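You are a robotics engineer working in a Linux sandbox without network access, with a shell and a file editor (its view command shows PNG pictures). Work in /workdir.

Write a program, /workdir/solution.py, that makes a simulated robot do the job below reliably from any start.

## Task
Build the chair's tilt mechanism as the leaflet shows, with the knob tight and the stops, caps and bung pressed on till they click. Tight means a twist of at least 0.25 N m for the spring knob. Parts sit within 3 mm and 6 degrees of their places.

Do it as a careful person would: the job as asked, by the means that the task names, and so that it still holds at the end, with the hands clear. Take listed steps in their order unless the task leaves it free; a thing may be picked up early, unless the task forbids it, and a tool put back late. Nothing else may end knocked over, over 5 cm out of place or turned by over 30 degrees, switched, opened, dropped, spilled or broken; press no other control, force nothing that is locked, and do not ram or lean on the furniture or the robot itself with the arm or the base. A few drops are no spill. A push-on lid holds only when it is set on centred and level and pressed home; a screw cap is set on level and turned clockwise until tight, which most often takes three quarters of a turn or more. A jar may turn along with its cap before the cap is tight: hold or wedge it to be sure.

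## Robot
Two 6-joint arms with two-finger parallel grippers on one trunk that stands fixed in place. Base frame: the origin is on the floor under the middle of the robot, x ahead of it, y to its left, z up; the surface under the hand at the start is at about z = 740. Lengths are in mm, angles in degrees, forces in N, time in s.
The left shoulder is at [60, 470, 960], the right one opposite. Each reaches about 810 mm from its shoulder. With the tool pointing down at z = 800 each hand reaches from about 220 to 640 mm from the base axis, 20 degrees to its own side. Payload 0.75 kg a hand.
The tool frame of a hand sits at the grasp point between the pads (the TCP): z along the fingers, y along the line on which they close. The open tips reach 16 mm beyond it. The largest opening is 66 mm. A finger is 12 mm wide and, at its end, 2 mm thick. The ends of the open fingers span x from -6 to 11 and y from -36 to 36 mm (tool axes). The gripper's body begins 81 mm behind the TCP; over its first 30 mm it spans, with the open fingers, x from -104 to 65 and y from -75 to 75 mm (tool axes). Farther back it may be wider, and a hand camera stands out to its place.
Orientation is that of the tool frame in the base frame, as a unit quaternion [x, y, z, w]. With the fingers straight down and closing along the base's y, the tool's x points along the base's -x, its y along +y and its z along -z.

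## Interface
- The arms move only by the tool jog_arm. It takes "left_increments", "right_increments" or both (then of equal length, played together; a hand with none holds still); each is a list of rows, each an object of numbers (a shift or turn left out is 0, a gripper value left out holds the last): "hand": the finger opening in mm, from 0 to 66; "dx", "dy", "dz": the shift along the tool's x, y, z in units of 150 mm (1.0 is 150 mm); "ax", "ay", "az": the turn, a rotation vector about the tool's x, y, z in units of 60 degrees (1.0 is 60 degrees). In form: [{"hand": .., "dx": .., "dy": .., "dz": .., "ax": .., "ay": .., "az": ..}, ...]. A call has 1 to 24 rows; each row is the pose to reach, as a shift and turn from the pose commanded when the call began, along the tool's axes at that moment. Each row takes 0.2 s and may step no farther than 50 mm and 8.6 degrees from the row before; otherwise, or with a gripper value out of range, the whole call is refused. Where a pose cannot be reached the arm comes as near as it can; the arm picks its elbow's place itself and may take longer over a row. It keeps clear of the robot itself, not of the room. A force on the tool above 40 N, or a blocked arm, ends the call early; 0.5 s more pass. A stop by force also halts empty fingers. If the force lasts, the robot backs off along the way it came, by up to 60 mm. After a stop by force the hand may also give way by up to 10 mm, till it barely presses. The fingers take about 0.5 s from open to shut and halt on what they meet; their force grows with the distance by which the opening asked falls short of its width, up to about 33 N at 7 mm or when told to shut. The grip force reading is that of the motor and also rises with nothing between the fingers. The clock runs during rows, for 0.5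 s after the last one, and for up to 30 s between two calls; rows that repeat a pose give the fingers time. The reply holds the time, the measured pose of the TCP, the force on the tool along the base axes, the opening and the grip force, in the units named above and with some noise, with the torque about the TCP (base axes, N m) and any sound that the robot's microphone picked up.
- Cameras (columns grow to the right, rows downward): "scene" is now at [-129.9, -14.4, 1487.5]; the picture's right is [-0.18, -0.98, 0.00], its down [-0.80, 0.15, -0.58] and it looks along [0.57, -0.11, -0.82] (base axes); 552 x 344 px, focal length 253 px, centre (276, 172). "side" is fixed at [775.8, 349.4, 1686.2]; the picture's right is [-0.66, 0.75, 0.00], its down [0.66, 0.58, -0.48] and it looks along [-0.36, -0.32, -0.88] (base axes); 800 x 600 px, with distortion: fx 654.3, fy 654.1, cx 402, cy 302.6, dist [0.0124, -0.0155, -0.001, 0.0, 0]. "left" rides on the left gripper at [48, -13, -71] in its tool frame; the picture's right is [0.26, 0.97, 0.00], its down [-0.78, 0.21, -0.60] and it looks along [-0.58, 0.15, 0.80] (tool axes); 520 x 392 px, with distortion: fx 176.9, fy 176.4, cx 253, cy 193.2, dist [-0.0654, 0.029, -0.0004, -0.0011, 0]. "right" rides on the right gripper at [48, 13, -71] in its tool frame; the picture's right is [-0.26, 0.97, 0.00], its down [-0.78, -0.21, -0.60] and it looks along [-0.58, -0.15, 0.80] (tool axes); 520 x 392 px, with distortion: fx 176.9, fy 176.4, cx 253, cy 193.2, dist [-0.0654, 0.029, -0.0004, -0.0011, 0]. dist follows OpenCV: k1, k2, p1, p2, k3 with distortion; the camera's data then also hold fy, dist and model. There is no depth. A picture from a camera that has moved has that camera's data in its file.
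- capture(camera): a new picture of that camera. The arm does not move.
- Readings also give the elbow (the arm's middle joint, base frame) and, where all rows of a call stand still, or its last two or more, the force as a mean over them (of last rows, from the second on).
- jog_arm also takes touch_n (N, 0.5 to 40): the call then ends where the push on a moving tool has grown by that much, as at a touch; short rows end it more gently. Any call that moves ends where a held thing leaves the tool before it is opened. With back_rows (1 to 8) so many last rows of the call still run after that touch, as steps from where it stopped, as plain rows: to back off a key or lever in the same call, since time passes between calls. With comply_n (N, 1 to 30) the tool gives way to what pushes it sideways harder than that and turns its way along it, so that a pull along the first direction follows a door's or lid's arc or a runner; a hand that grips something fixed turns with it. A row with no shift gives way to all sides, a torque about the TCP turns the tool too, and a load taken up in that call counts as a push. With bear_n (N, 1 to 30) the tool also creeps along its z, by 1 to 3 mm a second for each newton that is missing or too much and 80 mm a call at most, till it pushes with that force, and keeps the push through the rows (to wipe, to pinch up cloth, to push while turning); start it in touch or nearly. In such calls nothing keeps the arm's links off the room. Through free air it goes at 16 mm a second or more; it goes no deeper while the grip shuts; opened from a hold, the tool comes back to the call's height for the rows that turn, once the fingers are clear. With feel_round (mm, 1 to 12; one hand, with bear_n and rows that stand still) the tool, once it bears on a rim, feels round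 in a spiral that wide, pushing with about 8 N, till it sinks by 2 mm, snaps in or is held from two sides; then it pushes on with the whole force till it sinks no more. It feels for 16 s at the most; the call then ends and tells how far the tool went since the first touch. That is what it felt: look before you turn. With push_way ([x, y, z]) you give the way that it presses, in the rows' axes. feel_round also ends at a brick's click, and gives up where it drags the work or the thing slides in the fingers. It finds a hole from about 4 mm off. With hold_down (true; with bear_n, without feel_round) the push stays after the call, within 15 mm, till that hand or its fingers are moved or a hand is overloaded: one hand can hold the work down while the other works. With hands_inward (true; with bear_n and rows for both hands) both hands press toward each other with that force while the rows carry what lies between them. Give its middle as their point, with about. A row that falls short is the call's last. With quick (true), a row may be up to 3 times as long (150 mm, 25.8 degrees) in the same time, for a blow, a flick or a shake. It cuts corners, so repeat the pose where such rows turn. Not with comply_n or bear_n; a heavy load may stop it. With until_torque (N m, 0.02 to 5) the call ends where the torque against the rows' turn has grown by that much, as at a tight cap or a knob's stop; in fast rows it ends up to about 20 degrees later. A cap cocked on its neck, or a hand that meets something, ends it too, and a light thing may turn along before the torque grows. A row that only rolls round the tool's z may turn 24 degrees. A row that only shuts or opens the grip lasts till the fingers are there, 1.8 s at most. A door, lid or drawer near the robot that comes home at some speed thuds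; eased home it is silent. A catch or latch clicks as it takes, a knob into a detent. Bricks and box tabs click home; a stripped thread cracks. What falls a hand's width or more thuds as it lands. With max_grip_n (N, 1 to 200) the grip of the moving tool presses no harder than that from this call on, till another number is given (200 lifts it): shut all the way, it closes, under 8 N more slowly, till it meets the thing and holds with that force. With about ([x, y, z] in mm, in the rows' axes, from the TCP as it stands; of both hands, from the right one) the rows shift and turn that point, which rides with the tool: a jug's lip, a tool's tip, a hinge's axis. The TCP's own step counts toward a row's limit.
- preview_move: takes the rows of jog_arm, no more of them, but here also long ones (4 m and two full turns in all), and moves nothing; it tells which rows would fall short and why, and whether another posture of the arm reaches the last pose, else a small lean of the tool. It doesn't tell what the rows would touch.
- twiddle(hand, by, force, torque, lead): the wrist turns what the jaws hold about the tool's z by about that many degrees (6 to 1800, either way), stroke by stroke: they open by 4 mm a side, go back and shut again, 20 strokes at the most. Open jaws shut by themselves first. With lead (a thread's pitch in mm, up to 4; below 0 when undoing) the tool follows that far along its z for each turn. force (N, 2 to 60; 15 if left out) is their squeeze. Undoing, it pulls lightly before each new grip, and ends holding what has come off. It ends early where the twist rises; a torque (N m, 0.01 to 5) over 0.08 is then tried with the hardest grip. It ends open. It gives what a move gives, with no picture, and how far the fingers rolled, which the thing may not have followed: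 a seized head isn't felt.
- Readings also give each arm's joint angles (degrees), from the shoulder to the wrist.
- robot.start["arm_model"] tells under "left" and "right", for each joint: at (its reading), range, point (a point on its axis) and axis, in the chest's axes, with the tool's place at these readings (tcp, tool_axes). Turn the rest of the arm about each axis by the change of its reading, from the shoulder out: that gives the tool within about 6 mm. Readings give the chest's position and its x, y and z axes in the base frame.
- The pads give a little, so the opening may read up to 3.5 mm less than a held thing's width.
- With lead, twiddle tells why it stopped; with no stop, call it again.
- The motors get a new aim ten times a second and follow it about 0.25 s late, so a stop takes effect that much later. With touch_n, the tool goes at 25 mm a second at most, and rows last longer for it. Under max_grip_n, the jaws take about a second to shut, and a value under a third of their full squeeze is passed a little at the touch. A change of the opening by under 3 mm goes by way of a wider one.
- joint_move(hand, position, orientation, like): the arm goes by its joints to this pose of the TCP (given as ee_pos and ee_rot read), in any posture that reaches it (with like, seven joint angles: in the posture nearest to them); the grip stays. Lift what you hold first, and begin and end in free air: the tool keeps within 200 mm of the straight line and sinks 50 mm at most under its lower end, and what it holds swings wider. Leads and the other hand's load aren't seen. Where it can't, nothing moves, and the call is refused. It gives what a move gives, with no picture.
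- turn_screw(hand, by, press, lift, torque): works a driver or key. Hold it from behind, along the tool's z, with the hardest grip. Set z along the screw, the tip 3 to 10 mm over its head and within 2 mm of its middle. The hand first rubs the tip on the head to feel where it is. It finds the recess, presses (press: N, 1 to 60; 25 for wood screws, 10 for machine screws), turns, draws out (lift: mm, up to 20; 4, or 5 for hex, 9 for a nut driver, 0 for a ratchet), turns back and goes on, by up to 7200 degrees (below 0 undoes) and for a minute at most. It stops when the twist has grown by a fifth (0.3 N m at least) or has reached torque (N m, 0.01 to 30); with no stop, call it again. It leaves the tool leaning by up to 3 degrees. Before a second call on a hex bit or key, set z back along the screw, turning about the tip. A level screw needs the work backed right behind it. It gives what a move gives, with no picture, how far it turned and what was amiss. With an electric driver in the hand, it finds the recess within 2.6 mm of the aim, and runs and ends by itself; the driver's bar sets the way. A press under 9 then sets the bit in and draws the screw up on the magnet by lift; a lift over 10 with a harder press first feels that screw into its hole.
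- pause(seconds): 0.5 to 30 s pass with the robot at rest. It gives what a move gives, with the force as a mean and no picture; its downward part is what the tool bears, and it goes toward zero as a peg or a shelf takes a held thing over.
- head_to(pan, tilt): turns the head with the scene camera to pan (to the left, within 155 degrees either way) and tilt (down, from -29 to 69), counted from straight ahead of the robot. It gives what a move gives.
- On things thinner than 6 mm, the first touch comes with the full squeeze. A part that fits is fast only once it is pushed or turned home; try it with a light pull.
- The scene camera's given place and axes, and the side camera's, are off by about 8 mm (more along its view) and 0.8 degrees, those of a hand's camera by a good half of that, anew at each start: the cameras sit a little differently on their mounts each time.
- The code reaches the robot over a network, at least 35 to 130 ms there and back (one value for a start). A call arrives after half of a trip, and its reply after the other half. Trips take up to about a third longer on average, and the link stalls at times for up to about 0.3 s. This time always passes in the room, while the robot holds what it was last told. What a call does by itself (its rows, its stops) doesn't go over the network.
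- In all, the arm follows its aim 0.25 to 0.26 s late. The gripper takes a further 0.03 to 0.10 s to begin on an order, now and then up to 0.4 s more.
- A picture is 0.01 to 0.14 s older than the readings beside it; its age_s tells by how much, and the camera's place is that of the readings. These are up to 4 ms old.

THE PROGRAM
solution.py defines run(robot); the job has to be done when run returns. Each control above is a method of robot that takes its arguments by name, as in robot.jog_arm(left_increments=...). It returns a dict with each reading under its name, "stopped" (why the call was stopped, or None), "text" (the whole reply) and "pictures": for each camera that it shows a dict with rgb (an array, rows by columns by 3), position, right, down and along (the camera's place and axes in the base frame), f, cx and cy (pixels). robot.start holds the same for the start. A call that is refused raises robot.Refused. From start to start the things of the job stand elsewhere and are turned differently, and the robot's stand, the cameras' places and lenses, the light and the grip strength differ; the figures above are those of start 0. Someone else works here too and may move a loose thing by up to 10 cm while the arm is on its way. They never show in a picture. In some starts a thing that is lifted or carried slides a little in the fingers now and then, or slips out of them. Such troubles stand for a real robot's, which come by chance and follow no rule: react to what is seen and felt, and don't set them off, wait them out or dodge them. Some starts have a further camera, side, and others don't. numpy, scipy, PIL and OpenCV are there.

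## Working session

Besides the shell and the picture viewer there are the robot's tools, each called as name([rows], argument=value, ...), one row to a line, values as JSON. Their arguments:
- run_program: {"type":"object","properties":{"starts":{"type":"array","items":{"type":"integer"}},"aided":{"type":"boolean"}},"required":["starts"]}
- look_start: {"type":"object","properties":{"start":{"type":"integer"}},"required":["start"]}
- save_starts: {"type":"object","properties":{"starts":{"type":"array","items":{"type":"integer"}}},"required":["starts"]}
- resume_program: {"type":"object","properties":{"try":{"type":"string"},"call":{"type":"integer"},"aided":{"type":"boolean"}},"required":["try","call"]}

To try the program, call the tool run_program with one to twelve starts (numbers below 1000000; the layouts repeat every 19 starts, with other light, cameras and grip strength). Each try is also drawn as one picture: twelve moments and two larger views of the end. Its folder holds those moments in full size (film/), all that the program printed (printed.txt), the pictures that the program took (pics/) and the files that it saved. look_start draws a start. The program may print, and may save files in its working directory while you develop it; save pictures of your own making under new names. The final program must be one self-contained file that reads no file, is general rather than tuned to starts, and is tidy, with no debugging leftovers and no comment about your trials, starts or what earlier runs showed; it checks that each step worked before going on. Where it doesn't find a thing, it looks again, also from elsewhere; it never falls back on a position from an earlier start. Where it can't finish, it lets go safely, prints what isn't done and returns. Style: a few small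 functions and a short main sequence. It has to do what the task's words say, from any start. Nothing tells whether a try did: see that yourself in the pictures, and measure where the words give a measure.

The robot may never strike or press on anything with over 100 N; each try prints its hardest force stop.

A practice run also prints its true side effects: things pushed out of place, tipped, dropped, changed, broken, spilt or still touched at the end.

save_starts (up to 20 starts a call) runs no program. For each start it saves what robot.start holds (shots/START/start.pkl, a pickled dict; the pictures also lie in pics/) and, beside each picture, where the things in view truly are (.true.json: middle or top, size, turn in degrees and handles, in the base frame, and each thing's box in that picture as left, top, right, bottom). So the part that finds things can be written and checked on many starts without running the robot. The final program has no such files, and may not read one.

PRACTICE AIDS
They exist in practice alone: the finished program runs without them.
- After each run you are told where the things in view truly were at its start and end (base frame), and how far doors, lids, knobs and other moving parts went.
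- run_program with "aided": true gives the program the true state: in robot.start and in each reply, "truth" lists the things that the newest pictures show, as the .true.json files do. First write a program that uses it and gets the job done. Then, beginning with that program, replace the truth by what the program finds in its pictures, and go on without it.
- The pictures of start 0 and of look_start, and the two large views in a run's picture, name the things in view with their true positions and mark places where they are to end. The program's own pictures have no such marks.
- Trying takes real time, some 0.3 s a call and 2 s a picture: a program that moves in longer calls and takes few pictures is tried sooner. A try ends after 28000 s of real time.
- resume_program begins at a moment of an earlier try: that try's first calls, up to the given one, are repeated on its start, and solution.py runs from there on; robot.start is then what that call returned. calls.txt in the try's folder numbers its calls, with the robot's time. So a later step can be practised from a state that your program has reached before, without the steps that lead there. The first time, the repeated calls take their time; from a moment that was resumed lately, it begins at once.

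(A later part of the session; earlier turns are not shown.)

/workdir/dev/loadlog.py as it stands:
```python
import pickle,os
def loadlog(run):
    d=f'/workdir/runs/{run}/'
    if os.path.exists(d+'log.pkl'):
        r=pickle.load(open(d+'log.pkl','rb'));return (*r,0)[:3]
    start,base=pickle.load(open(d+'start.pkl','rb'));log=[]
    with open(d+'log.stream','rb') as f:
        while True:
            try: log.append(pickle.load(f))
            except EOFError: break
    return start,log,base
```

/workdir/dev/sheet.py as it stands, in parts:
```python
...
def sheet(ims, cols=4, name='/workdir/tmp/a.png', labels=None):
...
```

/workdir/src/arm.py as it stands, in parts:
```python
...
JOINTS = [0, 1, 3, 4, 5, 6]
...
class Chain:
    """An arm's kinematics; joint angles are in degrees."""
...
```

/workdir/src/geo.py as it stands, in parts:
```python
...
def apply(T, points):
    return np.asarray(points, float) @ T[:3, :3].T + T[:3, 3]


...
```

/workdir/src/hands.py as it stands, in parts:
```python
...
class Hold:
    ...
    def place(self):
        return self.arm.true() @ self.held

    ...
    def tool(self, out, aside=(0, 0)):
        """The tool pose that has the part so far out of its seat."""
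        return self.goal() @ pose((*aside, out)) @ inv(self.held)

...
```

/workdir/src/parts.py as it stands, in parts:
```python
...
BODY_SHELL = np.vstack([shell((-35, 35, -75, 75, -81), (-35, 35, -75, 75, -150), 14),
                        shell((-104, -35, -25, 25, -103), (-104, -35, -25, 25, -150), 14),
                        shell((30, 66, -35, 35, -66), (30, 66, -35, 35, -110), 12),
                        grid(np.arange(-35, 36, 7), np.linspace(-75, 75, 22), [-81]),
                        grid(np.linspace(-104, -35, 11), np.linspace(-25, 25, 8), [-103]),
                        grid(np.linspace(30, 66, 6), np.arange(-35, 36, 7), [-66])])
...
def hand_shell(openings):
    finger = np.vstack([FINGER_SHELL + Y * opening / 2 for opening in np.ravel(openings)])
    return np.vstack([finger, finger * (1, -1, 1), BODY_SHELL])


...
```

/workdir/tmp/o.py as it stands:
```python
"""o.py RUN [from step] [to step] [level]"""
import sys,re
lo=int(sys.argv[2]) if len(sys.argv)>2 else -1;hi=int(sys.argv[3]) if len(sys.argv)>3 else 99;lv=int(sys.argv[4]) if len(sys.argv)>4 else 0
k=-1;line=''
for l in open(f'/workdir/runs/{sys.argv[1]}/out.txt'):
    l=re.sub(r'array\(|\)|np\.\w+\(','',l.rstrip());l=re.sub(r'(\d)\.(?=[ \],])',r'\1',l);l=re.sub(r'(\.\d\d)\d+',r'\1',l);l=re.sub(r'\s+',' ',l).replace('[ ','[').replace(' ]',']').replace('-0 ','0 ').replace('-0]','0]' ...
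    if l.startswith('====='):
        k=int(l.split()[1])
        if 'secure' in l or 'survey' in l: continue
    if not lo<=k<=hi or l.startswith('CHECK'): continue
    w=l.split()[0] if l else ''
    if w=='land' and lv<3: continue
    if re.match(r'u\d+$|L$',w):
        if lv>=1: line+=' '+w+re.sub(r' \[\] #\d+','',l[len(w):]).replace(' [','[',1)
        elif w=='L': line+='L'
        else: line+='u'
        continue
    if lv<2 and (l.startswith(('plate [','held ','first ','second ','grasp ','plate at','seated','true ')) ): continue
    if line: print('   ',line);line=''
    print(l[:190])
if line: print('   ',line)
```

```bash
cd /workdir; cat tmp/calls.py; python tmp/calls.py 044_start61 1078 1101 knob; python tmp/calls.py 044_start71 980 992 knob; python tmp/calls.py 044_start74 1200 1222 knob
```

```text
import sys,pickle,numpy as np
sys.path.insert(0,'/workdir/src')
sys.path.append('/workdir/dev')
from loadlog import loadlog
np.set_printoptions(precision=1,suppress=True,linewidth=200)
def extra(reply):
    return [l for l in reply['text'].split('\n') if l and not l.startswith(('left_', 'right_', 'chest', 'head pan', 'time_s', 'left joints', 'right joints', 'stops so far'))]
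st,log,base=loadlog(sys.argv[1])
a,b=int(sys.argv[2]),int(sys.argv[3])
for i in range(a,b+1):
    n,k,o=log[i-1-base]
    if n=='capture':
        print(i,'capture',k['camera'],[(t['name'],t['centre']) for t in o.get('truth',[]) if len(sys.argv)>4 and sys.argv[4] in t['name']]);continue
    h='left' if 'left_increments' in k else 'right'
    rows=k.get(h+'_increments',[{}])
    print(i,o['time_s'],h[0],len(rows),rows[0].get('hand',''),np.array(o[h+'_ee_pos']),'gap',o[h+'_finger_gap'],'F',np.array(o[h+'_ft_force']),[l[:90] for l in extra(o)])
1078 1583.8 r 9  [341.  -57.4 852.6] gap 46.6 F [-1.5 -1.3  4. ] []
1079 1586.2 r 9  [341.1 -57.3 852.2] gap 46.6 F [0.6 0.3 4.6] []
1080 1587.0 r 1 64.0 [341.3 -57.7 851.7] gap 63.6 F [-0.7 -1.8  0.9] []
1081 1590.5 r 14  [342.3 -58.  851. ] gap 63.6 F [0.8 0.6 1.4] []
1082 capture right [('spring knob', [344.0, -63.0, 837.0])]
1083 1592.3 r 5  [340.8 -57.5 851.4] gap 63.6 F [-0.2  2.   3.4] []
1084 1593.8 r 1 0.0 [340.6 -57.8 850.7] gap 46.6 F [0.6 2.3 5.1] []
1085 1596.2 r 9  [341.1 -57.  850.2] gap 46.6 F [-4.5 -3.9  0.1] []
1086 1598.6 r 9  [341.9 -57.6 849.7] gap 46.6 F [2.9 2.5 3.2] []
1087 1601.0 r 9  [341.2 -58.1 849.3] gap 46.6 F [-2.8 -3.2  1.9] []
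1088 1602.0 r 1 64.0 [341.2 -58.5 849.1] gap 63.6 F [-0.6 -1.3  2.2] []
1089 1605.4 r 14  [340.6 -59.7 847.9] gap 63.6 F [-3.2 -4.8  1.4] []
1090 capture right [('spring knob', [344.0, -63.0, 836.0])]
1091 1607.2 r 5  [342.3 -56.9 850.2] gap 63.6 F [-0.1  1.1  2.7] []
1092 1608.8 r 5  [338.9 -57.4 849.5] gap 63.6 F [-1.9 -1.6  1.1] []
1093 1610.4 r 5  [340.2 -56.1 852. ] gap 63.6 F [0.4 1.3 2.9] []
1094 1612.0 r 5  [340.2 -56.9 849.3] gap 63.6 F [0.5 1.7 2.4] []
1095 1613.5 r 1 0.0 [340.3 -57.6 849. ] gap 46.6 F [3.1 4.7 7.8] []
1096 1615.9 r 9  [341.  -56.7 848.5] gap 46.6 F [0.1 0.8 0.4] []
1097 1619.9 r 9  [327.3 -55.9 846.4] gap 38.5 F [-4.4 -1.6  5.7] []
1098 1621.7 r 9  [319.8 -45.9 847.3] gap 0.0 F [-2.1 -1.8  0.5] ['stopped in row 5 (right hand): the held thing left the tool; the commanded pose is now the']
1099 1622.9 r 1 64.0 [319.2 -46.2 847.4] gap 64.0 F [-1.2 -1.7  0.2] []
1100 1625.7 r 11  [319.1 -47.4 847.9] gap 64.0 F [-3.  -3.9 -0.1] []
1101 capture right [('spring knob', [366.0, -5.0, 835.0])]
980 1543.7 r 14  [ 407.4 -111.5  848. ] gap 64.4 F [0.9 0.7 0.6] []
981 capture right [('spring knob', [413.0, -120.0, 836.0])]
982 1545.6 r 5  [ 409.9 -110.6  849.7] gap 64.4 F [-1.6 -0.6  1.8] []
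983 1547.2 r 5  [ 410.1 -110.1  851.9] gap 64.4 F [0.7 1.5 2.8] []
984 1548.8 r 5  [ 410.8 -112.4  852.3] gap 64.4 F [-1.   0.   2.4] []
985 1550.5 r 5  [ 410.1 -111.3  852.3] gap 64.4 F [0.1 0.9 2.1] []
986 1552.0 r 1 0.0 [ 410.  -111.6  851.9] gap 47.2 F [-0.5  1.1  4.4] []
987 1554.5 r 9  [ 410.4 -111.3  851.5] gap 47.2 F [0.5 0.  5.9] []
988 1558.1 r 9  [ 401.1 -112.3  850. ] gap 45.7 F [-2.6 -1.  11.4] []
989 1560.9 r 9  [399.6 -98.1 851.1] gap 0.0 F [-1.1 -1.2  0. ] ['stopped in row 9 (right hand): the held thing left the tool; the commanded pose is now the']
990 1562.1 r 1 64.0 [399.6 -98.2 851. ] gap 63.4 F [1.3 1.5 0.5] []
991 1565.3 r 13  [397.7 -99.5 850.6] gap 63.4 F [-4.3 -4.3 -0.2] []
992 capture right [('spring knob', [465.0, -83.0, 835.0])]
1200 1907.5 r 5  [401.9 -55.6 855.3] gap 64.4 F [0.8 2.4 1.8] []
1201 1909.1 r 5  [401.  -55.1 853.9] gap 64.4 F [0.8 1.5 2.7] []
1202 1910.9 r 1 0.0 [399.8 -56.7 850.9] gap 46.4 F [1.9 2.  5.9] []
1203 1913.3 r 9  [401.6 -53.7 850.8] gap 46.4 F [-1.   1.6 -0.4] []
1204 1915.8 r 9  [404.5 -56.6 850.1] gap 46.4 F [-2.6 -2.3 -0.2] []
1205 1918.2 r 9  [401.6 -59.3 849.9] gap 46.4 F [-8.4 -9.3  0.2] []
1206 1919.2 r 1 64.0 [401.7 -59.2 849.8] gap 64.4 F [-5.1 -5.5  0.3] []
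1207 1922.8 r 14  [401.7 -58.8 848.5] gap 64.4 F [ 3.1  3.4 -0.7] []
1208 capture right [('spring knob', [403.0, -57.0, 836.0])]
1209 1924.7 r 5  [402.7 -58.6 852. ] gap 64.4 F [0.7 0.7 2.5] []
1210 1926.3 r 5  [399.9 -56.5 852.7] gap 64.4 F [0.7 1.2 2.9] []
1211 1928.0 r 5  [401.3 -56.5 851.7] gap 64.4 F [-1.8 -0.4  1.6] []
1212 1929.5 r 1 0.0 [401.4 -56.4 851.6] gap 46.4 F [3.2 3.9 5.3] []
1213 1932.0 r 9  [401.7 -56.  851.4] gap 46.4 F [-1.4 -1.8  2.1] []
1214 1933.9 r 9  [402.7 -55.9 851.3] gap 46.8 F [0.2 2.4 0. ] ['stopped in row 5 (right hand): the torque grew by the amount asked; the commanded pose is ']
1215 1935.0 r 1 64.0 [401.9 -56.9 851.1] gap 63.6 F [-1.  -2.4 -1.1] []
1216 1937.0 r 7  [402.8 -56.8 851.2] gap 63.6 F [2.2 2.7 0.8] []
1217 capture right [('spring knob', [403.0, -57.0, 835.0])]
1218 1938.9 r 5  [401.7 -57.4 851.8] gap 63.6 F [0.1 0.1 2.1] []
1219 1940.5 r 1 0.0 [401.4 -56.9 851.6] gap 46.4 F [0.4 1.7 4.1] []
1220 1941.5 r 9  [400.8 -57.4 851.8] gap 46.8 F [-4.6 -3.1 -1.9] ['stopped in row 2 (right hand): the torque grew by the amount asked; the commanded pose is ']
1221 1942.7 r 3  [400.8 -57.4 851.8] gap 46.4 F [-5.2 -3.7 -1.3] []
1222 1943.8 r 1 60.4 [402.  -56.6 850.8] gap 60.5 F [1.9 1.6 0.4] []
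```

```bash
cd /workdir; python tmp/calls.py 044_start57 753 781 spring; python tmp/calls.py 044_start74 1224 1255 bung; ls runs/044_start57/film; python - <<'E'
import sys;sys.path.insert(0,'src');sys.path.append('dev')
from loadlog import loadlog
import numpy as np
np.set_printoptions(precision=1,suppress=True,linewidth=200)
for run,ns in (('044_start57',(762,763,764,765,766,767,768,773,774,779,780)),('044_start74',(1231,1232,1239,1246))):
    st,log,b=loadlog(run)
    for n in ns:
        o=log[n-1][2]
        if 'right_joint angles' in o: print(n,o['right_joint angles'],o['right_elbow'],o['right_ee_pos'],o['right_ft_force'])
print(st['arm_model']['right'])
E
```

```text
753 capture right [('spring seat', [423.0, -92.0, 770.0]), ('tension spring', [324.0, -524.0, 755.0]), ('spring knob', [570.0, -261.0, 764.0])]
754 1172.7 r 20 66.0 [ 450.  -424.   929.9] gap 66.0 F [ 6.8  1.1 -1.1] []
755 1176.7 r 17 66.0 [ 304.1 -572.3  823.3] gap 66.0 F [ 1.  -0.5  3.4] []
756 capture right [('spring seat', [423.0, -92.0, 770.0]), ('tension spring', [324.0, -524.0, 755.0]), ('spring knob', [570.0, -261.0, 764.0])]
757 1178.4 r 5  [ 328.3 -468.7  827.7] gap 66.0 F [-5.4 -1.7  1.4] []
758 capture right [('spring seat', [423.0, -92.0, 770.0]), ('tension spring', [324.0, -524.0, 755.0]), ('spring knob', [570.0, -261.0, 764.0])]
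759 1185.5 r 20 66.0 [ 362.5 -556.3  834.1] gap 66.0 F [ 3.  11.7  8.6] []
760 1186.5 r 2 66.0 [ 360.8 -556.2  803.5] gap 66.0 F [1.9 9.2 8.7] []
761 capture right [('spring seat', [423.0, -92.0, 770.0]), ('tension spring', [324.0, -524.0, 755.0]), ('spring knob', [570.0, -261.0, 764.0])]
762 1187.9 r 3 42.5 [ 323.2 -556.   778.6] gap 43.1 F [ 7.6  5.3 -1.1] []
763 1188.9 r 2 42.5 [ 322.9 -556.   778.6] gap 43.1 F [ 8.3  6.  -1.4] []
764 1189.9 r 2 42.5 [ 321.2 -556.2  778.5] gap 43.1 F [ 9.   8.  -0.8] []
765 1191.0 r 2 42.5 [ 318.8 -556.3  777.3] gap 43.1 F [ 2.6 15.4  9.1] []
766 1192.0 r 2 42.5 [ 318.7 -556.2  777.7] gap 43.1 F [ 0.3 15.8 -1.8] []
767 capture right [('spring seat', [423.0, -92.0, 770.0]), ('tension spring', [324.0, -524.0, 755.0]), ('spring knob', [570.0, -261.0, 764.0])]
768 1193.2 r 3  [ 319.2 -555.2  771.7] gap 43.1 F [ 3.3 -2.5 -5.1] ['stopped in row 3 (right hand): the force on the tool passed its limit at 40 N (the reading']
769 1198.1 r 20 66.0 [ 300.4 -573.4  907.2] gap 66.0 F [ 3.9 -3.5 -1.2] []
770 1200.2 r 7 66.0 [ 304.5 -575.5  827.3] gap 66.0 F [ 2.4 -0.9  2.4] []
771 capture right [('spring seat', [423.0, -92.0, 770.0]), ('tension spring', [324.0, -524.0, 755.0]), ('spring knob', [570.0, -261.0, 764.0])]
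772 1201.9 r 5  [ 326.2 -469.4  827.2] gap 66.0 F [-4.9  0.4  0. ] []
773 capture right [('spring seat', [423.0, -92.0, 770.0]), ('tension spring', [324.0, -524.0, 755.0]), ('spring knob', [570.0, -261.0, 764.0])]
774 1208.8 r 20 66.0 [ 358.6 -550.7  907.5] gap 66.0 F [ 2.6 -1.2 -0.6] ['the right forearm leant on something, up to 34 N', 'stopped in row 19 (right hand): the arm was blocked; the commanded pose is now the measure']
775 1213.7 r 20 66.0 [ 302.  -578.3  830.4] gap 66.0 F [-0.1 -0.6  3.1] ['the right forearm leant on something, up to 5 N']
776 capture right [('spring seat', [423.0, -92.0, 770.0]), ('tension spring', [324.0, -524.0, 755.0]), ('spring knob', [570.0, -261.0, 764.0])]
777 1215.5 r 5  [ 328.4 -472.5  829.9] gap 66.0 F [-3.8 -1.2  0.2] []
778 capture right [('spring seat', [423.0, -92.0, 770.0]), ('tension spring', [324.0, -524.0, 755.0]), ('spring knob', [570.0, -261.0, 764.0])]
779 1222.8 r 20 66.0 [ 364.3 -554.6  860.8] gap 66.0 F [ 1.9 -1.1 -4.4] ['the right forearm leant on something, up to 8 N', 'stopped in row 20 (right hand): the force on the tool passed its limit at 40 N (the readin']
780 1224.1 r 20 66.0 [ 366.6 -555.4  877.7] gap 66.0 F [ 0.9 -0.2  1.9] ['the right forearm leant on something, up to 11 N', 'stopped in row 3 (right hand): the arm was blocked; the commanded pose is now the measured']
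781 1226.7 r 10  [ 357.3 -404.8  955.9] gap 66.0 F [ 6.6  1.2 -0.3] []
1224 capture right [('socket bung', [388.0, -462.0, 756.0])]
1225 1951.1 r 20 66.0 [ 482.  -254.5  924.1] gap 65.5 F [9.9 3.9 0.1] []
1226 1955.7 r 20 66.0 [ 439.4 -449.   916.9] gap 65.5 F [ 7.1  0.6 -0.2] []
1227 1959.0 r 13 66.0 [ 390.  -514.3  827.5] gap 65.5 F [ 1.8 -0.2  2.6] []
1228 capture right [('socket bung', [388.0, -462.0, 756.0])]
1229 1960.7 r 5  [ 377.1 -404.3  831.1] gap 65.5 F [-0.2 -0.5 -3.9] []
1230 capture right [('socket bung', [388.0, -462.0, 756.0])]
1231 1968.2 r 20 66.0 [ 357.6 -480.   895.5] gap 65.5 F [-5.3  2.7 -0.1] []
1232 1971.1 r 14 66.0 [ 362.9 -505.1  904. ] gap 65.5 F [ 2.1 -0.6 -3.1] ['the right forearm leant on something, up to 20 N', 'stopped in row 12 (right hand): the arm was blocked (forearm on something outside); the co']
1233 1976.1 r 20 66.0 [ 373.6 -516.9  906.1] gap 65.5 F [ 5.4 -2.1 -1.4] []
1234 1978.1 r 7 66.0 [ 381.9 -518.2  832.3] gap 65.5 F [2.3 0.2 3. ] []
1235 capture right [('socket bung', [388.0, -462.0, 756.0])]
1236 1979.9 r 5  [ 380.3 -409.5  833. ] gap 65.5 F [-5.6 -1.8  0.3] []
1237 capture right [('socket bung', [388.0, -462.0, 756.0])]
1238 1987.3 r 20 66.0 [ 354.4 -483.1  896.2] gap 65.5 F [-5.9  1.2 -0.2] []
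1239 1989.7 r 14 66.0 [ 356.7 -510.8  907.1] gap 65.5 F [ 1.6 -1.3 -0.7] ['the right forearm leant on something, up to 12 N', 'stopped in row 9 (right hand): the arm was blocked; the commanded pose is now the measured']
1240 1994.7 r 20 66.0 [ 378.2 -517.1  909.1] gap 65.5 F [ 7.  -1.7 -0.1] []
1241 1996.3 r 5 66.0 [ 380.3 -518.1  828.1] gap 65.5 F [0.6 0.  2.5] []
1242 capture right [('socket bung', [388.0, -462.0, 756.0])]
1243 1998.1 r 5  [ 377.7 -408.2  829.3] gap 65.5 F [-6.4 -1.3  0.7] []
1244 capture right [('socket bung', [388.0, -462.0, 756.0])]
1245 2005.5 r 20 66.0 [ 356.4 -483.4  897.1] gap 65.5 F [-4.9  2.3  0.4] []
1246 2007.9 r 14 66.0 [ 357.1 -509.9  906.7] gap 65.5 F [ 0.1 -0.4 -0.6] ['the right forearm leant on something, up to 12 N', 'stopped in row 9 (right hand): the arm was blocked (forearm on something outside); the com']
1247 2012.8 r 20 66.0 [ 378.5 -517.5  906.8] gap 65.5 F [ 6.6 -2.6 -0.8] []
1248 2014.5 r 5 66.0 [ 384.2 -518.2  829.2] gap 65.5 F [2.5 0.9 3.1] []
1249 capture right [('socket bung', [388.0, -462.0, 756.0])]
1250 2016.3 r 5  [ 380.4 -412.4  828.4] gap 65.5 F [-4.  -0.7  0.2] []
1251 capture right [('socket bung', [388.0, -462.0, 756.0])]
1252 2023.7 r 20 66.0 [ 352.5 -482.   896.1] gap 65.5 F [-5.4  2.3  0.3] []
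1253 2026.2 r 14 66.0 [ 354.2 -508.7  908.6] gap 65.5 F [0.  0.2 0.4] ['the right forearm leant on something, up to 10 N', 'stopped in row 9 (right hand): the arm was blocked; the commanded pose is now the measured']
1254 2030.8 r 20  [ 352.6 -447.   926.4] gap 65.5 F [ 0.3 -0.7 -3.5] []
1255 2034.7 r 16  [ 360.3 -394.8  957.5] gap 65.5 F [ 1.2 -1.3 -3.3] []
00_0s.png
01_31s.png
02_82s.png
03_144s.png
04_201s.png
05_280s.png
06_440s.png
07_607s.png
08_752s.png
09_880s.png
10_1086s.png
11_1227s.png
762 [-37.5, 28.9, 0.0, 121.2, 31.3, 62.6, 27.1] [216.0, -590.0, 1193.8] [323.2, -556.0, 778.6] [7.6, 5.3, -1.1]
763 [-37.6, 28.9, 0.0, 121.2, 31.2, 62.7, 27.9] [216.0, -590.0, 1193.8] [322.9, -556.0, 778.6] [8.3, 6.0, -1.4]
764 [-37.8, 28.9, 0.0, 121.5, 31.2, 62.6, 28.6] [215.9, -591.1, 1194.1] [321.2, -556.2, 778.5] [9.0, 8.0, -0.8]
765 [-38.0, 29.2, 0.0, 121.5, 31.1, 62.9, 29.0] [216.2, -592.0, 1193.1] [318.8, -556.3, 777.3] [2.6, 15.4, 9.1]
766 [-38.1, 29.2, 0.0, 121.4, 31.1, 63.1, 29.0] [216.2, -592.0, 1193.1] [318.7, -556.2, 777.7] [0.3, 15.8, -1.8]
768 [-39.0, 31.3, 0.0, 120.9, 32.8, 63.7, 27.4] [221.0, -600.0, 1184.9] [319.2, -555.2, 771.7] [3.3, -2.5, -5.1]
774 [-33.3, 18.1, 0.0, 107.6, 28.9, 89.0, 36.9] [184.9, -551.9, 1227.0] [358.6, -550.7, 907.5] [2.6, -1.2, -0.6]
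779 [-33.8, 22.5, 0.0, 110.5, 30.3, 79.6, 37.3] [201.1, -564.0, 1214.0] [364.3, -554.6, 860.8] [1.9, -1.1, -4.4]
780 [-33.7, 20.4, 0.0, 109.7, 30.1, 81.5, 38.8] [193.2, -558.7, 1220.9] [366.6, -555.4, 877.7] [0.9, -0.2, 1.9]
1231 [-18.3, 7.0, 0.0, 120.0, 26.3, 70.8, -85.7] [150.9, -500.2, 1250.9] [357.6, -480.0, 895.5] [-5.3, 2.7, -0.1]
1232 [-30.8, 12.6, 0.0, 118.5, 39.6, 79.2, -138.7] [166.0, -533.0, 1239.8] [362.9, -505.1, 904.0] [2.1, -0.6, -3.1]
1239 [-31.1, 10.9, 0.0, 118.8, 37.0, 79.1, -128.0] [158.9, -529.0, 1242.9] [356.7, -510.8, 907.1] [1.6, -1.3, -0.7]
1246 [-30.8, 11.4, 0.0, 118.3, 36.9, 79.7, -127.0] [161.1, -529.9, 1242.1] [357.1, -509.9, 906.7] [0.1, -0.4, -0.6]
{'at': [49.63, 2.43, 0.0, 81.44, -0.02, 97.23, 49.42], 'range': [[-175.0, 175.0], [-104.0, 70.0], [0.0, 0.0], [2.0, 178.0], [-175.0, 175.0], [-105.0, 126.0], [-175.0, 175.0]], 'point': [[60.0, -470.0, -48.1], [60.0, -470.0, 0.0], [60.0, -470.0, 0.0], [106.8, -415.0, 297.2], [235.6, -263.5, 318.6], [300.0, -187.7, 329.2], [298.7, -189.3, 224.5]], 'axis': [[0.0, 0.0, 1.0], [-0.7618, 0.6478, 0.0], [0.0, 0.0, 0.0], [-0.7618, 0.6478, 0.0], [0.6441, 0.7575, 0.1068], [-0.7618, 0.6478, -0.0003], [-0.0121, -0.0148, -0.9998]], 'slides': [False, False, False, False, False, False, False], 'tcp': [297.7, -190.7, 129.5], 'tool_axes': [[-0.9999, -0.0026, 0.0114], [-0.0028, 0.9999, -0.0148], [-0.0114, -0.0148, -0.9998]]}
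```

View /workdir/runs/044_start74/film.png

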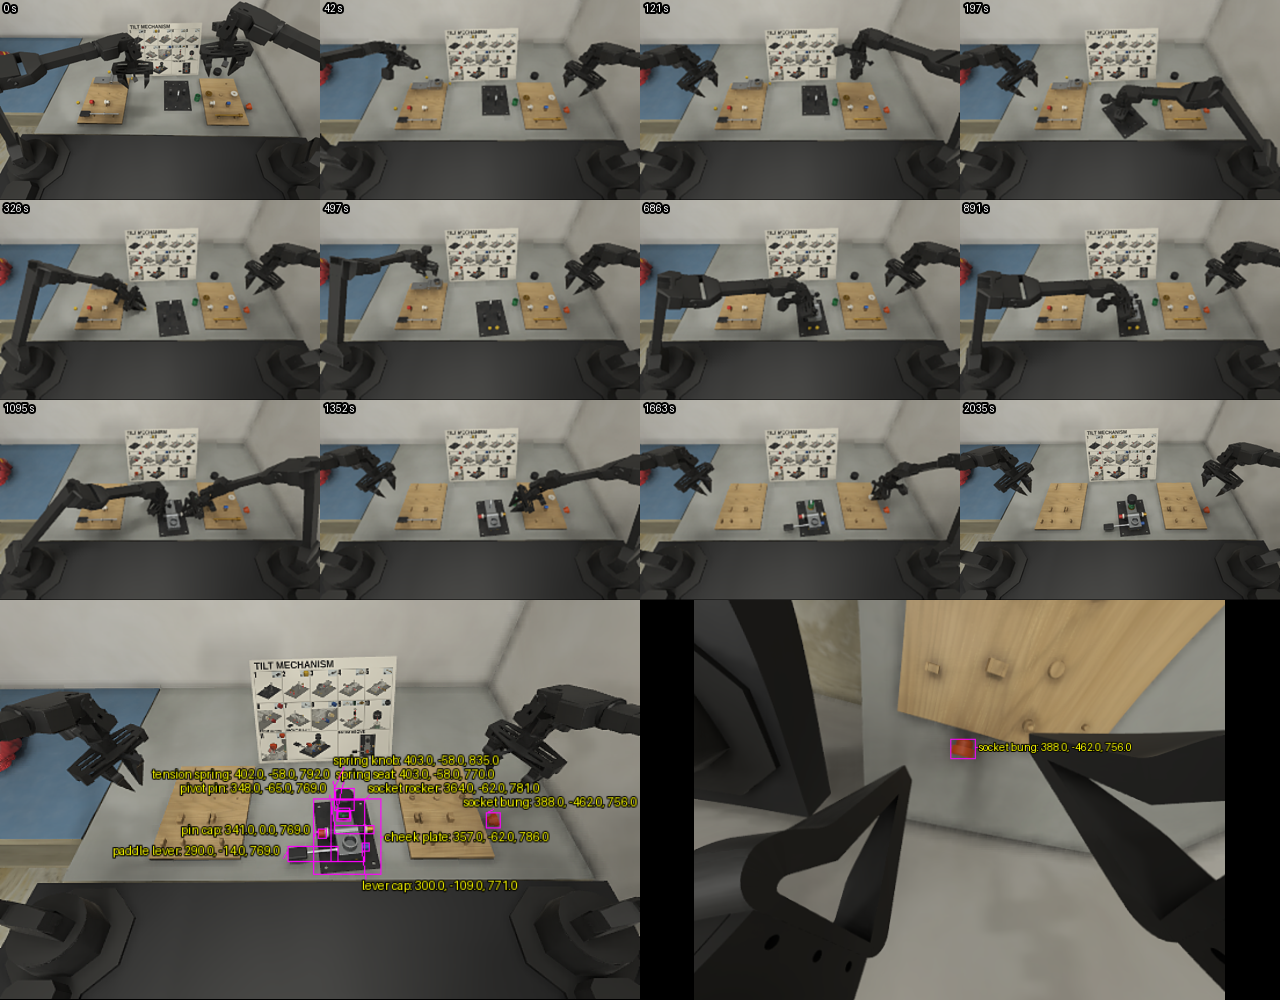

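```bash
cd /workdir; cat > tmp/wall.py <<'E'
import sys;sys.path.insert(0,'src');sys.path.append('dev')
from loadlog import loadlog
from dbg import *
def wrist(ch,q):
    T,J=ch.place(q); hand=np.linalg.norm(ch.tool[:3,3]-ch.points[4]); return T[:3,3]-hand*T[:3,2],T
for run,ns in (('044_start57',(759,760,762,765,768,774,779,780)),('044_start74',(1231,1232,1239,1246))):
    st,log,b=loadlog(run);ch=Chain(st,'right')
    for n in ns:
        o=log[n-1][2];q=np.array(o['right_joint angles'])[JOINTS];w,T=wrist(ch,q)
        print(n,w,apply(T,hand_shell(66))[:,1].min().round())
import glob
for r in sorted(glob.glob('runs/044*')):
    st,log,b=loadlog(r[5:]);out=[]
    for h in('right','left'):
        ch=Chain(st,h);Q=[np.array(l[2][h+'_joint angles'])[JOINTS] for l in log if h+'_increments' in l[1]][::2]
        W=np.array([wrist(ch,q)[0] for q in Q]);H=np.array([np.abs(apply(wrist(ch,q)[1],BODY_SHELL)[:,1]).max() for q in Q])
        out+=[np.abs(W[:,1]).max().round(),H.max().round()]
    print(r,out,sum('leant' in l[2]['text'] for l in log))
E
python tmp/wall.py; ls shots | tr '\n' ' '; python - <<'E'
import sys;sys.path.append('dev')
import cv2,glob,numpy as np
from sheet import sheet
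fs=sorted(glob.glob('shots/*/pics/000_scene.png'),key=lambda f:int(f.split('/')[1]))[:20]
sheet([cv2.resize(cv2.imread(f)[...,::-1],None,fx=.75,fy=.75) for f in fs],4,labels=[f.split('/')[1] for f in fs])
E
```

```text
759 [ 381.5 -685.4  985.4] -734.0
760 [ 379.8 -685.   955. ] -734.0
762 [ 334.8 -681.1  933.8] -732.0
765 [ 331.8 -682.5  931.2] -732.0
768 [ 329.2 -688.2  920. ] -733.0
774 [ 388.6 -686.  1051.6] -731.0
779 [ 383.3 -686.6 1009.8] -734.0
780 [ 384.2 -686.4 1027.2] -734.0
1231 [ 378.3 -575.1 1070. ] -614.0
1232 [ 360.3 -648.9 1042.6] -638.0
1239 [ 356.3 -648.6 1051.7] -649.0
1246 [ 359.3 -648.3 1050.7] -648.0
runs/044_start57 [688.0, 734.0, 502.0, 554.0] 4
runs/044_start58 [479.0, 557.0, 589.0, 641.0] 0
runs/044_start60 [480.0, 562.0, 584.0, 642.0] 0
runs/044_start61 [571.0, 621.0, 487.0, 563.0] 0
runs/044_start62 [550.0, 625.0, 559.0, 635.0] 0
runs/044_start65 [521.0, 554.0, 567.0, 622.0] 0
runs/044_start66 [641.0, 641.0, 442.0, 509.0] 0
runs/044_start71 [614.0, 673.0, 440.0, 506.0] 0
runs/044_start72 [519.0, 580.0, 544.0, 594.0] 0
runs/044_start73 [595.0, 663.0, 470.0, 527.0] 0
runs/044_start74 [649.0, 648.0, 523.0, 599.0] 4
runs/044_start75 [642.0, 732.0, 440.0, 510.0] 0
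0 1 10 11 12 13 14 15 16 17 18 2 3 4 5 6 7 8 9 
```

View /workdir/tmp/a.png

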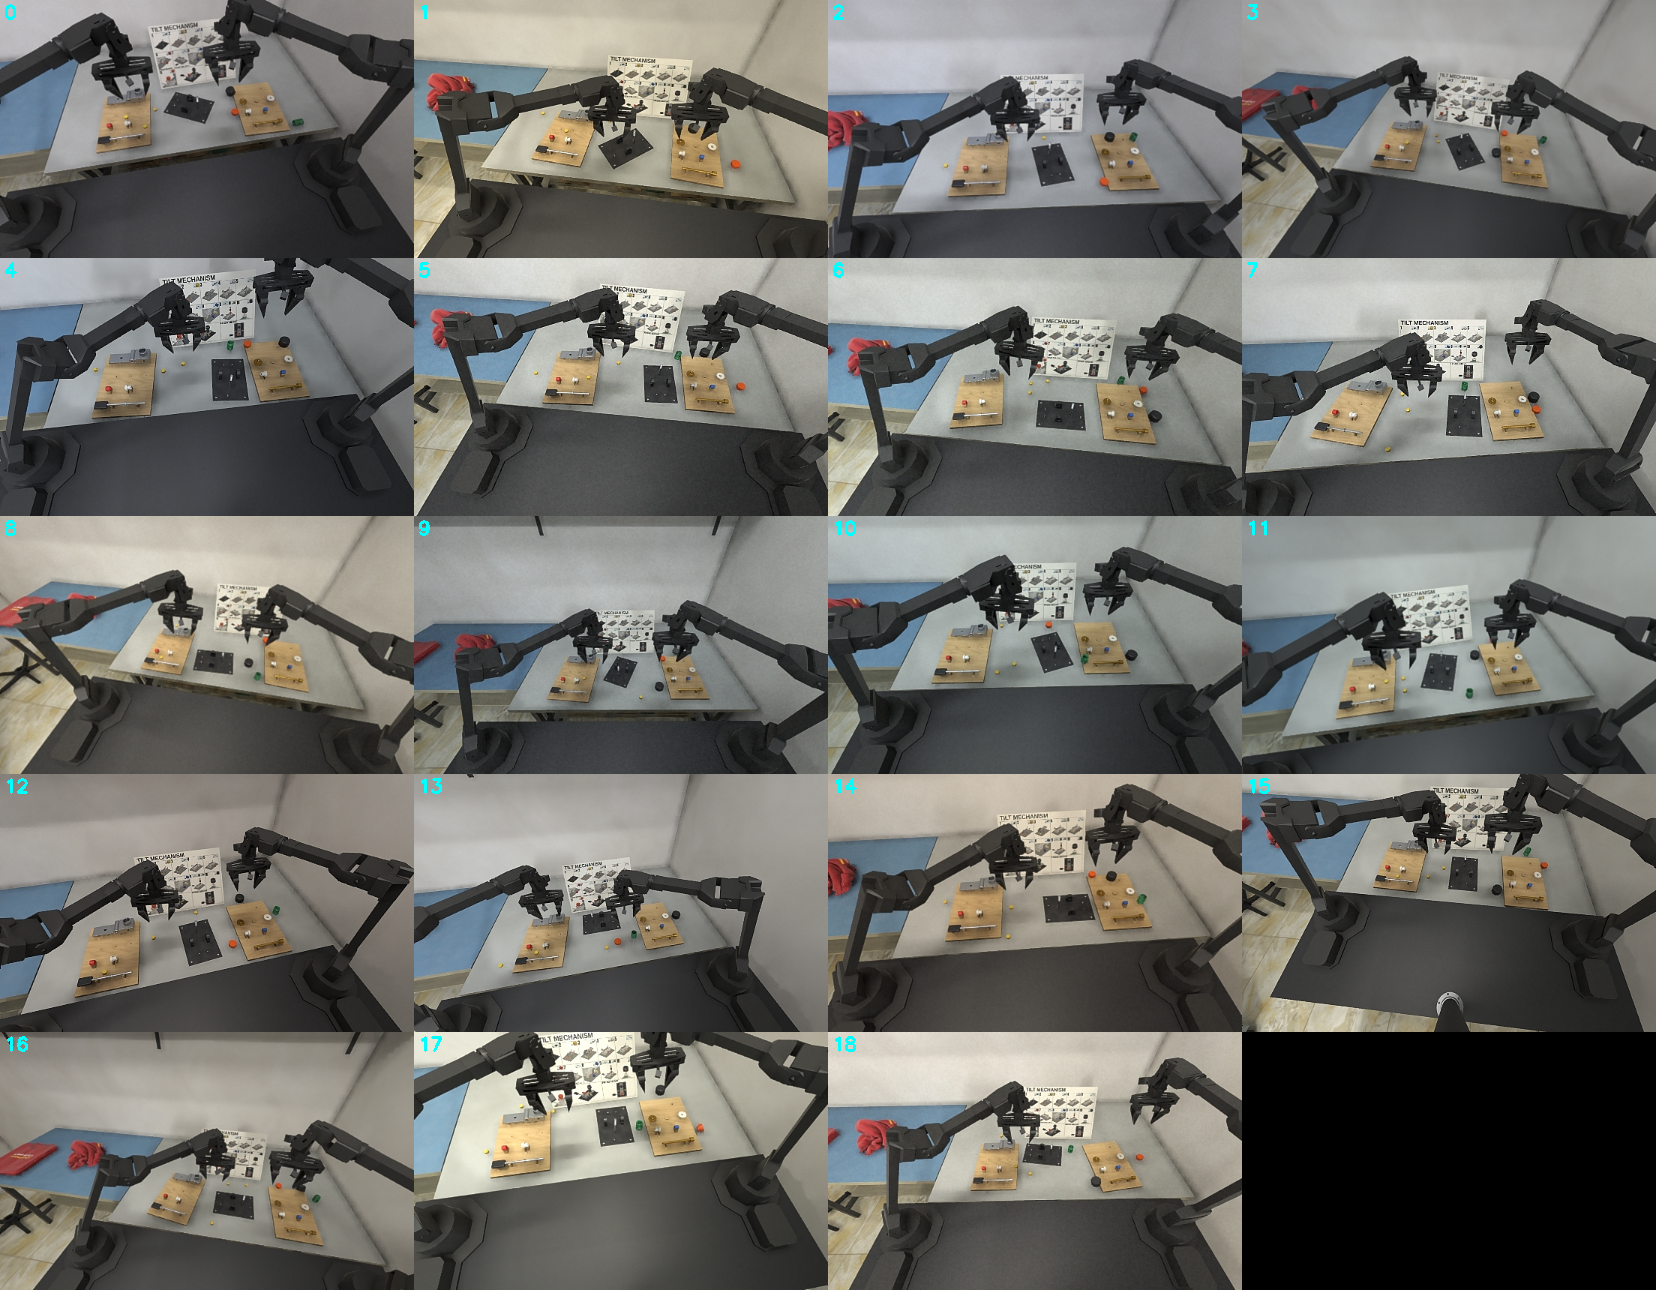

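```bash
cd /workdir; python tmp/o.py 044_start66 -1 2 0 | cut -c1-170 | head -90
```

```text
92 98 100 97 94 97 94 95 95 99 100 94 95 94
errors [0.8 0.9 0.8 1 0.6 0.6] [3 2.5 2.5 2 1.5 1.4]
92 98 100 97 94 97 94 95 95 98 100 94 95 94
errors [0.8 0.9 0.8 1 0.6 0.6] [3 2.5 2.5 2 1.5 1.4]
detect rocker 0.70(609 304 0.32(610 324 0.26(606 279
detect lever 0.65(356 184 0.72(356 182 0.50(355 200
detect pin 0.79(378 -310 0.59(378 -323 0.58(378 -295
detect seat 0.69(526 -304 0.21(459 208 0.39(619 -279
detect washer 0.89(528 -446 0.18(443 -305 0.22(418 259
detect bush 0.83(452 -297 0.70(434 245 -0.03(364 243 0.09(364 319
detect pin cap 0.88(440 331 0.25(610 -269 0.23(627 -270
detect lever cap 0.79(454 -385
detect knob 0.77(411 -220 0.75(410 -219 0.31(703 -408
detect spring 0.72(723 -386 0.36(711 -386 0.71(725 -386
detect bung 0.91(619 -279 0.77(632 -280 0.82(628 -290
detect stop 0.73(353 -108 0.65(705 272 0.91(462 219 0.08(323 636 0.05(372 621
edge 277.5 site [407.5 -100] trays [[482.5, 275], [497.5, -375]]
===== 0 fit_part #60
inspect knob right (0, -20, 75 [411.8 -220.4 757] 0.74 ([409.4, -219.9, 739.6, 1.1, 0.4, 0], 0
laying 0 right [577.5 -385 752] 0.3
take knob right 0.3 [409.6 -220.2 756.1] [-1.2 4.3 29.4 118.9 -91.2 43.3]
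inspect stop right (0, -20, 75 [347.6 -109.1 749.2] 0.82 ([345 , -109 , 740 , 0.2, -0.2, 0], 0.26
laying 0 right [502.5 -370 752] 4.6
take stop right 4.6 [345 -109.1 746] [2.3 2.3 19.5 68.9 -166.3 0]
TROUBLE the stop was not gripped well #101
===== 0 fit_part #101
inspect stop right (0, -20, 75 [343.9 -109.8 745.7] -0.0 ([354.4, -89.6, 748.6, 90.7, -52.4, 90.7], 0.06
detect stop 0.70(325 -23 0.85(327 -20 0.45(425 236 0.46(430 246
inspect stop right (0, -20, 75 [327.6 -20.1 743.5] 0.79 ([325.1, -22.5, 738.3, 0.5, 0.5, 0], 0.25
laying 0 right [502.5 -370 752] 6.0
take stop right 6.0 [325.2 -22.5 744.3] [2.3 -2.3 19.5 68.9 166.3 0]
drag left [0.0, 46.0, 60.0, 60.0, -20.0] [-136.3 -95.1 0] 16.9
drag right [-38.2, -10.0, 13.0, -90.0, 0.0] [1.4 -25.9 0] 8.6
spin right 184 90 95.82
inspect stop left (0, -20, 75 [462.7 219.5 761.1] 0.86 ([457.9, 223.7, 759.8, 102.2, -41.3, 100.9], 0.22
laying 0 left [442.5 65 740] 10.8
plans stop [('right', 12.3, ('left', 8.4]
take stop left 19.2 [462.2 219.5 759.7] [9.7 0 15 147.4 0 -103.2]
inspect stop left (0, -20, 75 [444.6 64.2 750] 0.73 ([444.9, 62.9, 749.5, 12.8, -90.2, 12.6], 0.06
laying 0 left [442.5 65 740] 7.0
plans stop [('right', 12.3, ('left', 8.4]
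take stop left 15.5 [439.2 61.2 749.4] [9.9 0 14.7 0 -140 0]
inspect stop left (0, -20, 75 [444.8 62.7 748.1] 0.81 ([445.8, 59.9, 739.7, 0.4, -0.3, 0], 0.25
plans stop [('right', 12.6, ('left', 8.7]
take stop left 8.7 [445.7 59.8 745.7] [3.5 6.1 17.7 81 -140.4 14.3]
inhand [1.1 -0.2 1.7] 1 1
    L
inhand [-0.2 -0.1 2.4] 0 1
    LuuuuuuuLuuuuu
inhand [0.2 0.5 2] 0 1
seen [-0.3 0 2] [] #281
    Luuu
sounds ['snap']
TRUE stop [0 -0.5 0] yaw -32.0 tilt 0 plate [415.0, -104.0] -94.0
===== 1 fit_part #297
inspect stop right (0, -20, 75 [503 -369.1 760.3] 0.85 ([509.5, -364.3, 760.8, 27.8, -86.4, 28], -0.11
laying 0 right [502.5 -370 752] 15.3
plans stop [('right', 7.0, None]
laying 0 right [472.5 -445 752] 11.1
plans stop [('right', 7.3, None]
take stop right 18.5 [504.7 -367.8 760.9] [9.7 0 15 -147.4 0 103.2]
inspect stop right (0, -20, 75 [474 -445 761.8] 0.87 ([475.2, -446.2, 763.8, 58.3, -75.9, 58], 0.02
laying 0 right [472.5 -445 752] 5.9
plans stop [('right', 7.3, None]
take stop right 13.2 [473.7 -452 763.8] [9.9 0 14.7 0 -140 0]
inspect stop right (0, -20, 75 [472.7 -446.6 760.6] 0.87 ([478.1, -442.1, 761.3, 23 , -87 , 23.3], -0.08
laying 0 right [472.5 -445 752] 11.5
plans stop [('right', 7.3, None]
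take stop right 18.9 [472.9 -445 761.4] [9.7 0 15 -147.4 0 103.2]
inspect stop right (0, -20, 75 [474.6 -445.4 764.6] 0.89 ([479.6, -443.4, 764.2, 60 , -75.2, 59.6], 0.03
laying 0 right [472.5 -445 752] 6.0
plans stop [('right', 7.3, None]
take stop right 13.3 [478.2 -449.2 764.2] [9.9 0 14.7 0 -140 0]
TROUBLE the stop cannot be brought to its place #398
===== 1 fit_part #398
inspect stop right (0, -20, 75 [475.3 -444.3 760.7] 0.86 ([480.7, -442.6, 760.9, 21.5, -87.1, 21.9], -0.12
laying 0 right [472.5 -445 752] 12.2
plans stop [('right', 7.3, None]
take stop right 19.5 [475.4 -445.4 761.1] [9.7 0 15 -147.4 0 103.2]
inspect stop right (0, -20, 75 [473.1 -444.9 764.1] 0.88 ([473.4, -443.7, 764 , 55.8, -76.8, 55.9], 0.04
laying 0 right [472.5 -445 752] 5.7
plans stop [('right', 7.3, None]
take stop right 13.1 [471.6 -449.4 764] [9.9 0 14.7 0 -140 0]
inspect stop right (0, -20, 75 [474 -445.7 759.5] 0.86 ([478.3, -443.7, 761.5, 22 , -87.5, 22.3], -0.10
laying 0 right [472.5 -445 752] 11.1
plans stop [('right', 7.3, None]
take stop right 18.5 [473 -446.6 761.5] [9.7 0 15 147.4 0 -103.2]
inspect stop right (0, -20, 75 [473.7 -443.6 764.4] 0.88 ([474.7, -442 , 764.2, 61.3, -74.5, 60.8], 0.01
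laying 0 right [472.5 -445 752] 5.8
plans stop [('right', 7.3, None]
```

```bash
cd /workdir; python tmp/o.py 044_start65 -1 0 0 | cut -c1-170 | grep -v "^detect" | head -40;  python tmp/o.py 044_start65 13 13 2 | cut -c1-150 | head -30; python tmp/o.py 044_start73 13 13 2 | cut -c1-150 | head -40; python tmp/o.py 044_start62 13 13 2 | cut -c1-150 | tail -22
```

```text
92 96 98 42 52 48 97 94 44 99 100 98 96 43
errors [0.7 0.6 0.5 0.6 0.7 0.3] [1.7 2 0.9 1.4 1.8 0.8]
92 96 98 94 95 94 97 94 97 99 100 98 96 97
errors [0.6 0.6 0.5 0.8 0.7 0.3] [1.8 1.8 1.1 2.1 1.7 0.7]
edge 272.5 site [412.5 -110] trays [[467.5, 340], [482.5, -322.5]]
===== 0 fit_part #60
inspect knob right (0, -20, 75 [439.5 -126.3 755.5] 0.74 ([438.5, -125.8, 738.7, 1.7, 1.5, 0], 0
laying 0 right [512.5 -325 752] 0.3
take knob right 0.3 [438.9 -126.3 755.2] [2.5 -2.5 30.1 -58 -140 -15.5]
inspect spring right (0, -20, 75 [356.2 -172.7 762.3] 0.57 ([357 , -170.6, 741.4, 2.4, -1.1, 0], 0
laying 0 right [572.5 -400 752] 0.1
take spring right 0.1 [356.6 -171.5 763.4] [1.3 3 36 97.9 -151 0]
drag left [38.2, -10.0, 13.0, 90.0, 10.0] [-12 -116.7 0] 10.3
spin right 98 90 86.21
drag right [38.2, -10.0, 13.0, -90.0, 0.0] [-23.3 -82.9 0] 8.4
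inspect stop left (0, -5, 75 [384.6 367.1 757.5] 0.91 ([385.6, 365.7, 752.5, -0.9, -2 , 0], 0.30
plans stop [None, ('left', 10.8]
take stop left 10.8 [385.4 365.8 758.5] [5 -5 17.7 -61.7 -148.9 -10.9]
inhand [0 -0.4 0.6] 1 2
    L
inhand [0 -0.5 0.6] 2 1
    Luuuuu
inhand [0.5 -0.4 0.3] 0 1
seen [0.1 0.1 0.3] [] #181
    Luuu
sounds ['snap']
TRUE stop [-0.5 0.3 0] yaw -122.0 tilt 0 plate [412.0, -113.0] -92.0
===== 13 fit_part #837
inspect knob right (0, -20, 75 [512.8 -326 773.2] 0.54 ([495.7, -336.8, 777.3, -106.8, -33.7, -107.7], 0
true [-2.7 1.7 3.4] tilt 0 90
laying 0 right [512.5 -325 752] 3.5
plans knob [('right', 0.4, None]
take knob right 3.9 [509.3 -327.3 777.4] [6.6 0 26.4 147.4 0 -103.2]
first [0.8 -2 -0.5] [0.8 -0.5 -0.5 -2 2.9 1.9] [67 156] [0.4]
second [-1.5 1 4.2 -3.6 4.8 -0.6] [128 321] [0.4]
true [-3.5 0.6 7.2] tilt 0 99
grasp [1.4 -0.6 0.5 -0.2 0.1 -0.2] 46.6
inspect knob right (0, -20, 75 [515.1 -326.3 780.5] 0.44 ([518.5, -342.9, 779.4, -69.1, -69 , -69.5], 0
detect knob 0.44(518 -342 0.39(536 -331 0.59(512 -307 0.63(513 -307
inspect knob right (0, -20, 75 [513.1 -323.5 784.4] 0.43 ([518.7, -342.9, 779.2, -68.8, -68.9, -69.5], 0
detect knob 0.70(514 -340 0.65(512 -305 0.37(518 -320 0.23(446 -235 0.51(448 -176
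inspect knob right (0, -20, 75 [514.3 -324.1 783.2] 0.46 ([518.4, -342.7, 779.6, -68.7, -69 , -69.3], 0
true [5.4 3.8 -2.3] tilt 90 89
laying 0 right [512.5 -325 752] 0.3
plans knob [('right', 0.4, None]
take knob right 0.6 [518.4 -326.2 779.7] [5.4 0 28.5 0 -130 0]
first [-4.8 0.1 2.9] [-1.8 3.1 2.9 1.5 0 -1] [101 169] [0.7]
second [-0.4 3.6 2.5 -4.8 0.1 -0.3] [223 377] [0.7]
true [0.2 7.5 3.1] tilt 90 93
grasp [0.2 -0.3 0.6 -0.1 -0.4 0.1] 46.6
inspect knob right (0, -20, 75 [515.3 -320.3 778.3] 0.53 ([497.2, -317.4, 776.6, 124.6, -6.6, 123.8], 0
true [-0.4 5.8 2.5] tilt 180 90
laying 0 right [512.5 -325 752] 3.9
plans knob [('right', 0.4, None]
take knob right 4.2 [513.6 -319.2 776.5] [6.6 0 26.4 -147.4 0 103.2]
first [2.5 -2.2 0.2] [-0.5 0.8 0.2 0 0.4 -1.9] [39 153] [0.2]
TROUBLE the knob is not where it was #920
===== 13 fit_part #773
inspect knob right (0, -20, 75 [605.2 -457.6 765.5] 0.5 ([607.5, -438 , 762.9, 66.5, -66.1, 71.4], 0
true [16.6 7.6 -2] tilt 29 86
laying 0 right [550 -430 752] 3.6
plans knob [('right', 0.3, None]
take knob right 3.9 [607.6 -454.4 764] [5.7 0 28 159.7 0 -83.1]
first [2.1 1.2 0.3] [-0.9 -0.3 0.3 -3.3 0 -0.4] [43 157] [0.3]
TROUBLE the knob is not where it was #781
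===== 13 fit_part #781
inspect knob right (0, -20, 75 [607.6 -454.4 764] 0.47 ([608.4, -438.2, 763.2, 65 , -68.1, 69.1], 0
true [16.7 7.3 -1.8] tilt 29 87
laying 0 right [550 -430 752] 3.1
plans knob [('right', 0.3, None]
take knob right 3.4 [607.7 -454.7 764.2] [5.7 0 28 -159.6 0.3 83.1]
first [1.8 1.1 0.9] [-1.2 -0.4 0.9 -4.6 0.2 -0.8] [46 162] [0.4]
second [1.5 0.8 0.4 -2.7 0.4 1.7] [107 322] [0.4]
true [20.1 9.2 -0.6] tilt 29 79
grasp [0.4 1.4 -0.7 -0.3 -0.1 -0.5] 53.9
grasp [2.3 0.2 -6.1 0 0 0] 50.2
grasp [1.1 0.3 -3.5 -0.1 -0.1 0.1] 52.8
TROUBLE the knob was not gripped well #812
===== 13 fit_part #812
inspect knob right (0, -20, 75 [611.1 -452.8 765.4] 0.51 ([592.9, -444.5, 761.9, 92.5, -22.2, 125], 0
true [11.8 9.1 2.8] tilt 23 73
laying 0 right [550 -430 752] 3.4
plans knob [('right', 0.3, None]
take knob right 3.7 [606.8 -451.9 766.8] [6.6 0.1 26.4 147.1 1 -103]
first [0.9 0.1 0.5] [-0.6 0.1 0.5 -0.4 0.3 1.6] [47 145] [0.4]
second [-0.3 0.6 2.6 1.6 2.7 -0.7] [90 301] [0.4]
true [12.4 9.8 5.9] tilt 23 76
grasp [0.8 0.5 1 -0.1 -0.3 -0.1] 48.7
inspect knob right (0, -20, 75 [552.4 -432.3 778.7] 0.56 ([539.1, -428.6, 779.9, -90.5, -50.9, -91.8], 0
true [11.6 1.5 6.2] tilt 16 89
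laying 0 right [550 -415 752] 2.1
plans knob [('right', 0.3, None]
take knob right 2.4 [547.6 -414.5 780.2] [6.3 0 27 -0.4 -115 -0.2]
first [-1.2 -0.7 1.6] [0.3 0.8 1.6 2.2 -1.4 1.5] [93 164] [0.5]
second [0.1 0.3 -1.3 -1.6 1.2 -4.9] [125 335] [0.5]
true [10.5 1.1 6.5] tilt 16 88
grasp [-0.9 -0.6 0.1 0.1 -0.2 0] 49.3
plate [-0.2 0.5 0.2 -0.5 -0.4 0] 213 227
stroke 299 True 46.8 84.1 0.08
plate [-0.2 0.2 -0.1 -0.4 -0.4 -0.2] 217 226
stroke 299 True 46.8 83.1 0.15
plate [-0.3 -0.1 0.3 -0.4 -0.4 0] 222 228
stroke 299 True 46.8 82.1 0.12
plate [0.1 -0.2 0.2 -0.5 -0.4 0] 221 232
stroke 299 True 47.0 81.0 0.16
plate [-0.2 -0.1 0.3 -0.5 -0.4 0] 221 230
stroke 299 True 46.8 80.0 0.14
plate [0.7 0.3 0.2 -0.4 -0.3 0] 214 225
stroke 146 False 47.0 79.5 -0.42
plate [0.2 -0.1 0.1 -0.4 -0.3 0.1] 218 233
stroke 3 False 48.5 79.5 -0.59
plate [0.5 -0.6 -0.1 -0.4 -0.3 0.2] 235 257
seated [0 1.1 0.1 0 0 0] [22 35] [0.1]
NOT SEATED
inspect knob right (0, -20, 75 [406.2 -64.5 835.5] 0.16 ([419.5, -78.5, 763.8, -69 , -68.3, -70.2], 0
detect knob 0.05(365 145 0.21(295 147 0.21(472 -15 0.25(510 -37
detect knob 0.24(318 45 0.21(301 151 0.30(356 293 0.29(355 149 0.26(363 235
detect knob 0.16(367 263 0.06(615 620 0.20(316 36 0.12(419 -272 0.06(695 602 0.28(467 -459
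TRUE knob [-0.6 0.1 -1] yaw 175.0 tilt 0 plate [358.0, -63.0] -87.0
```

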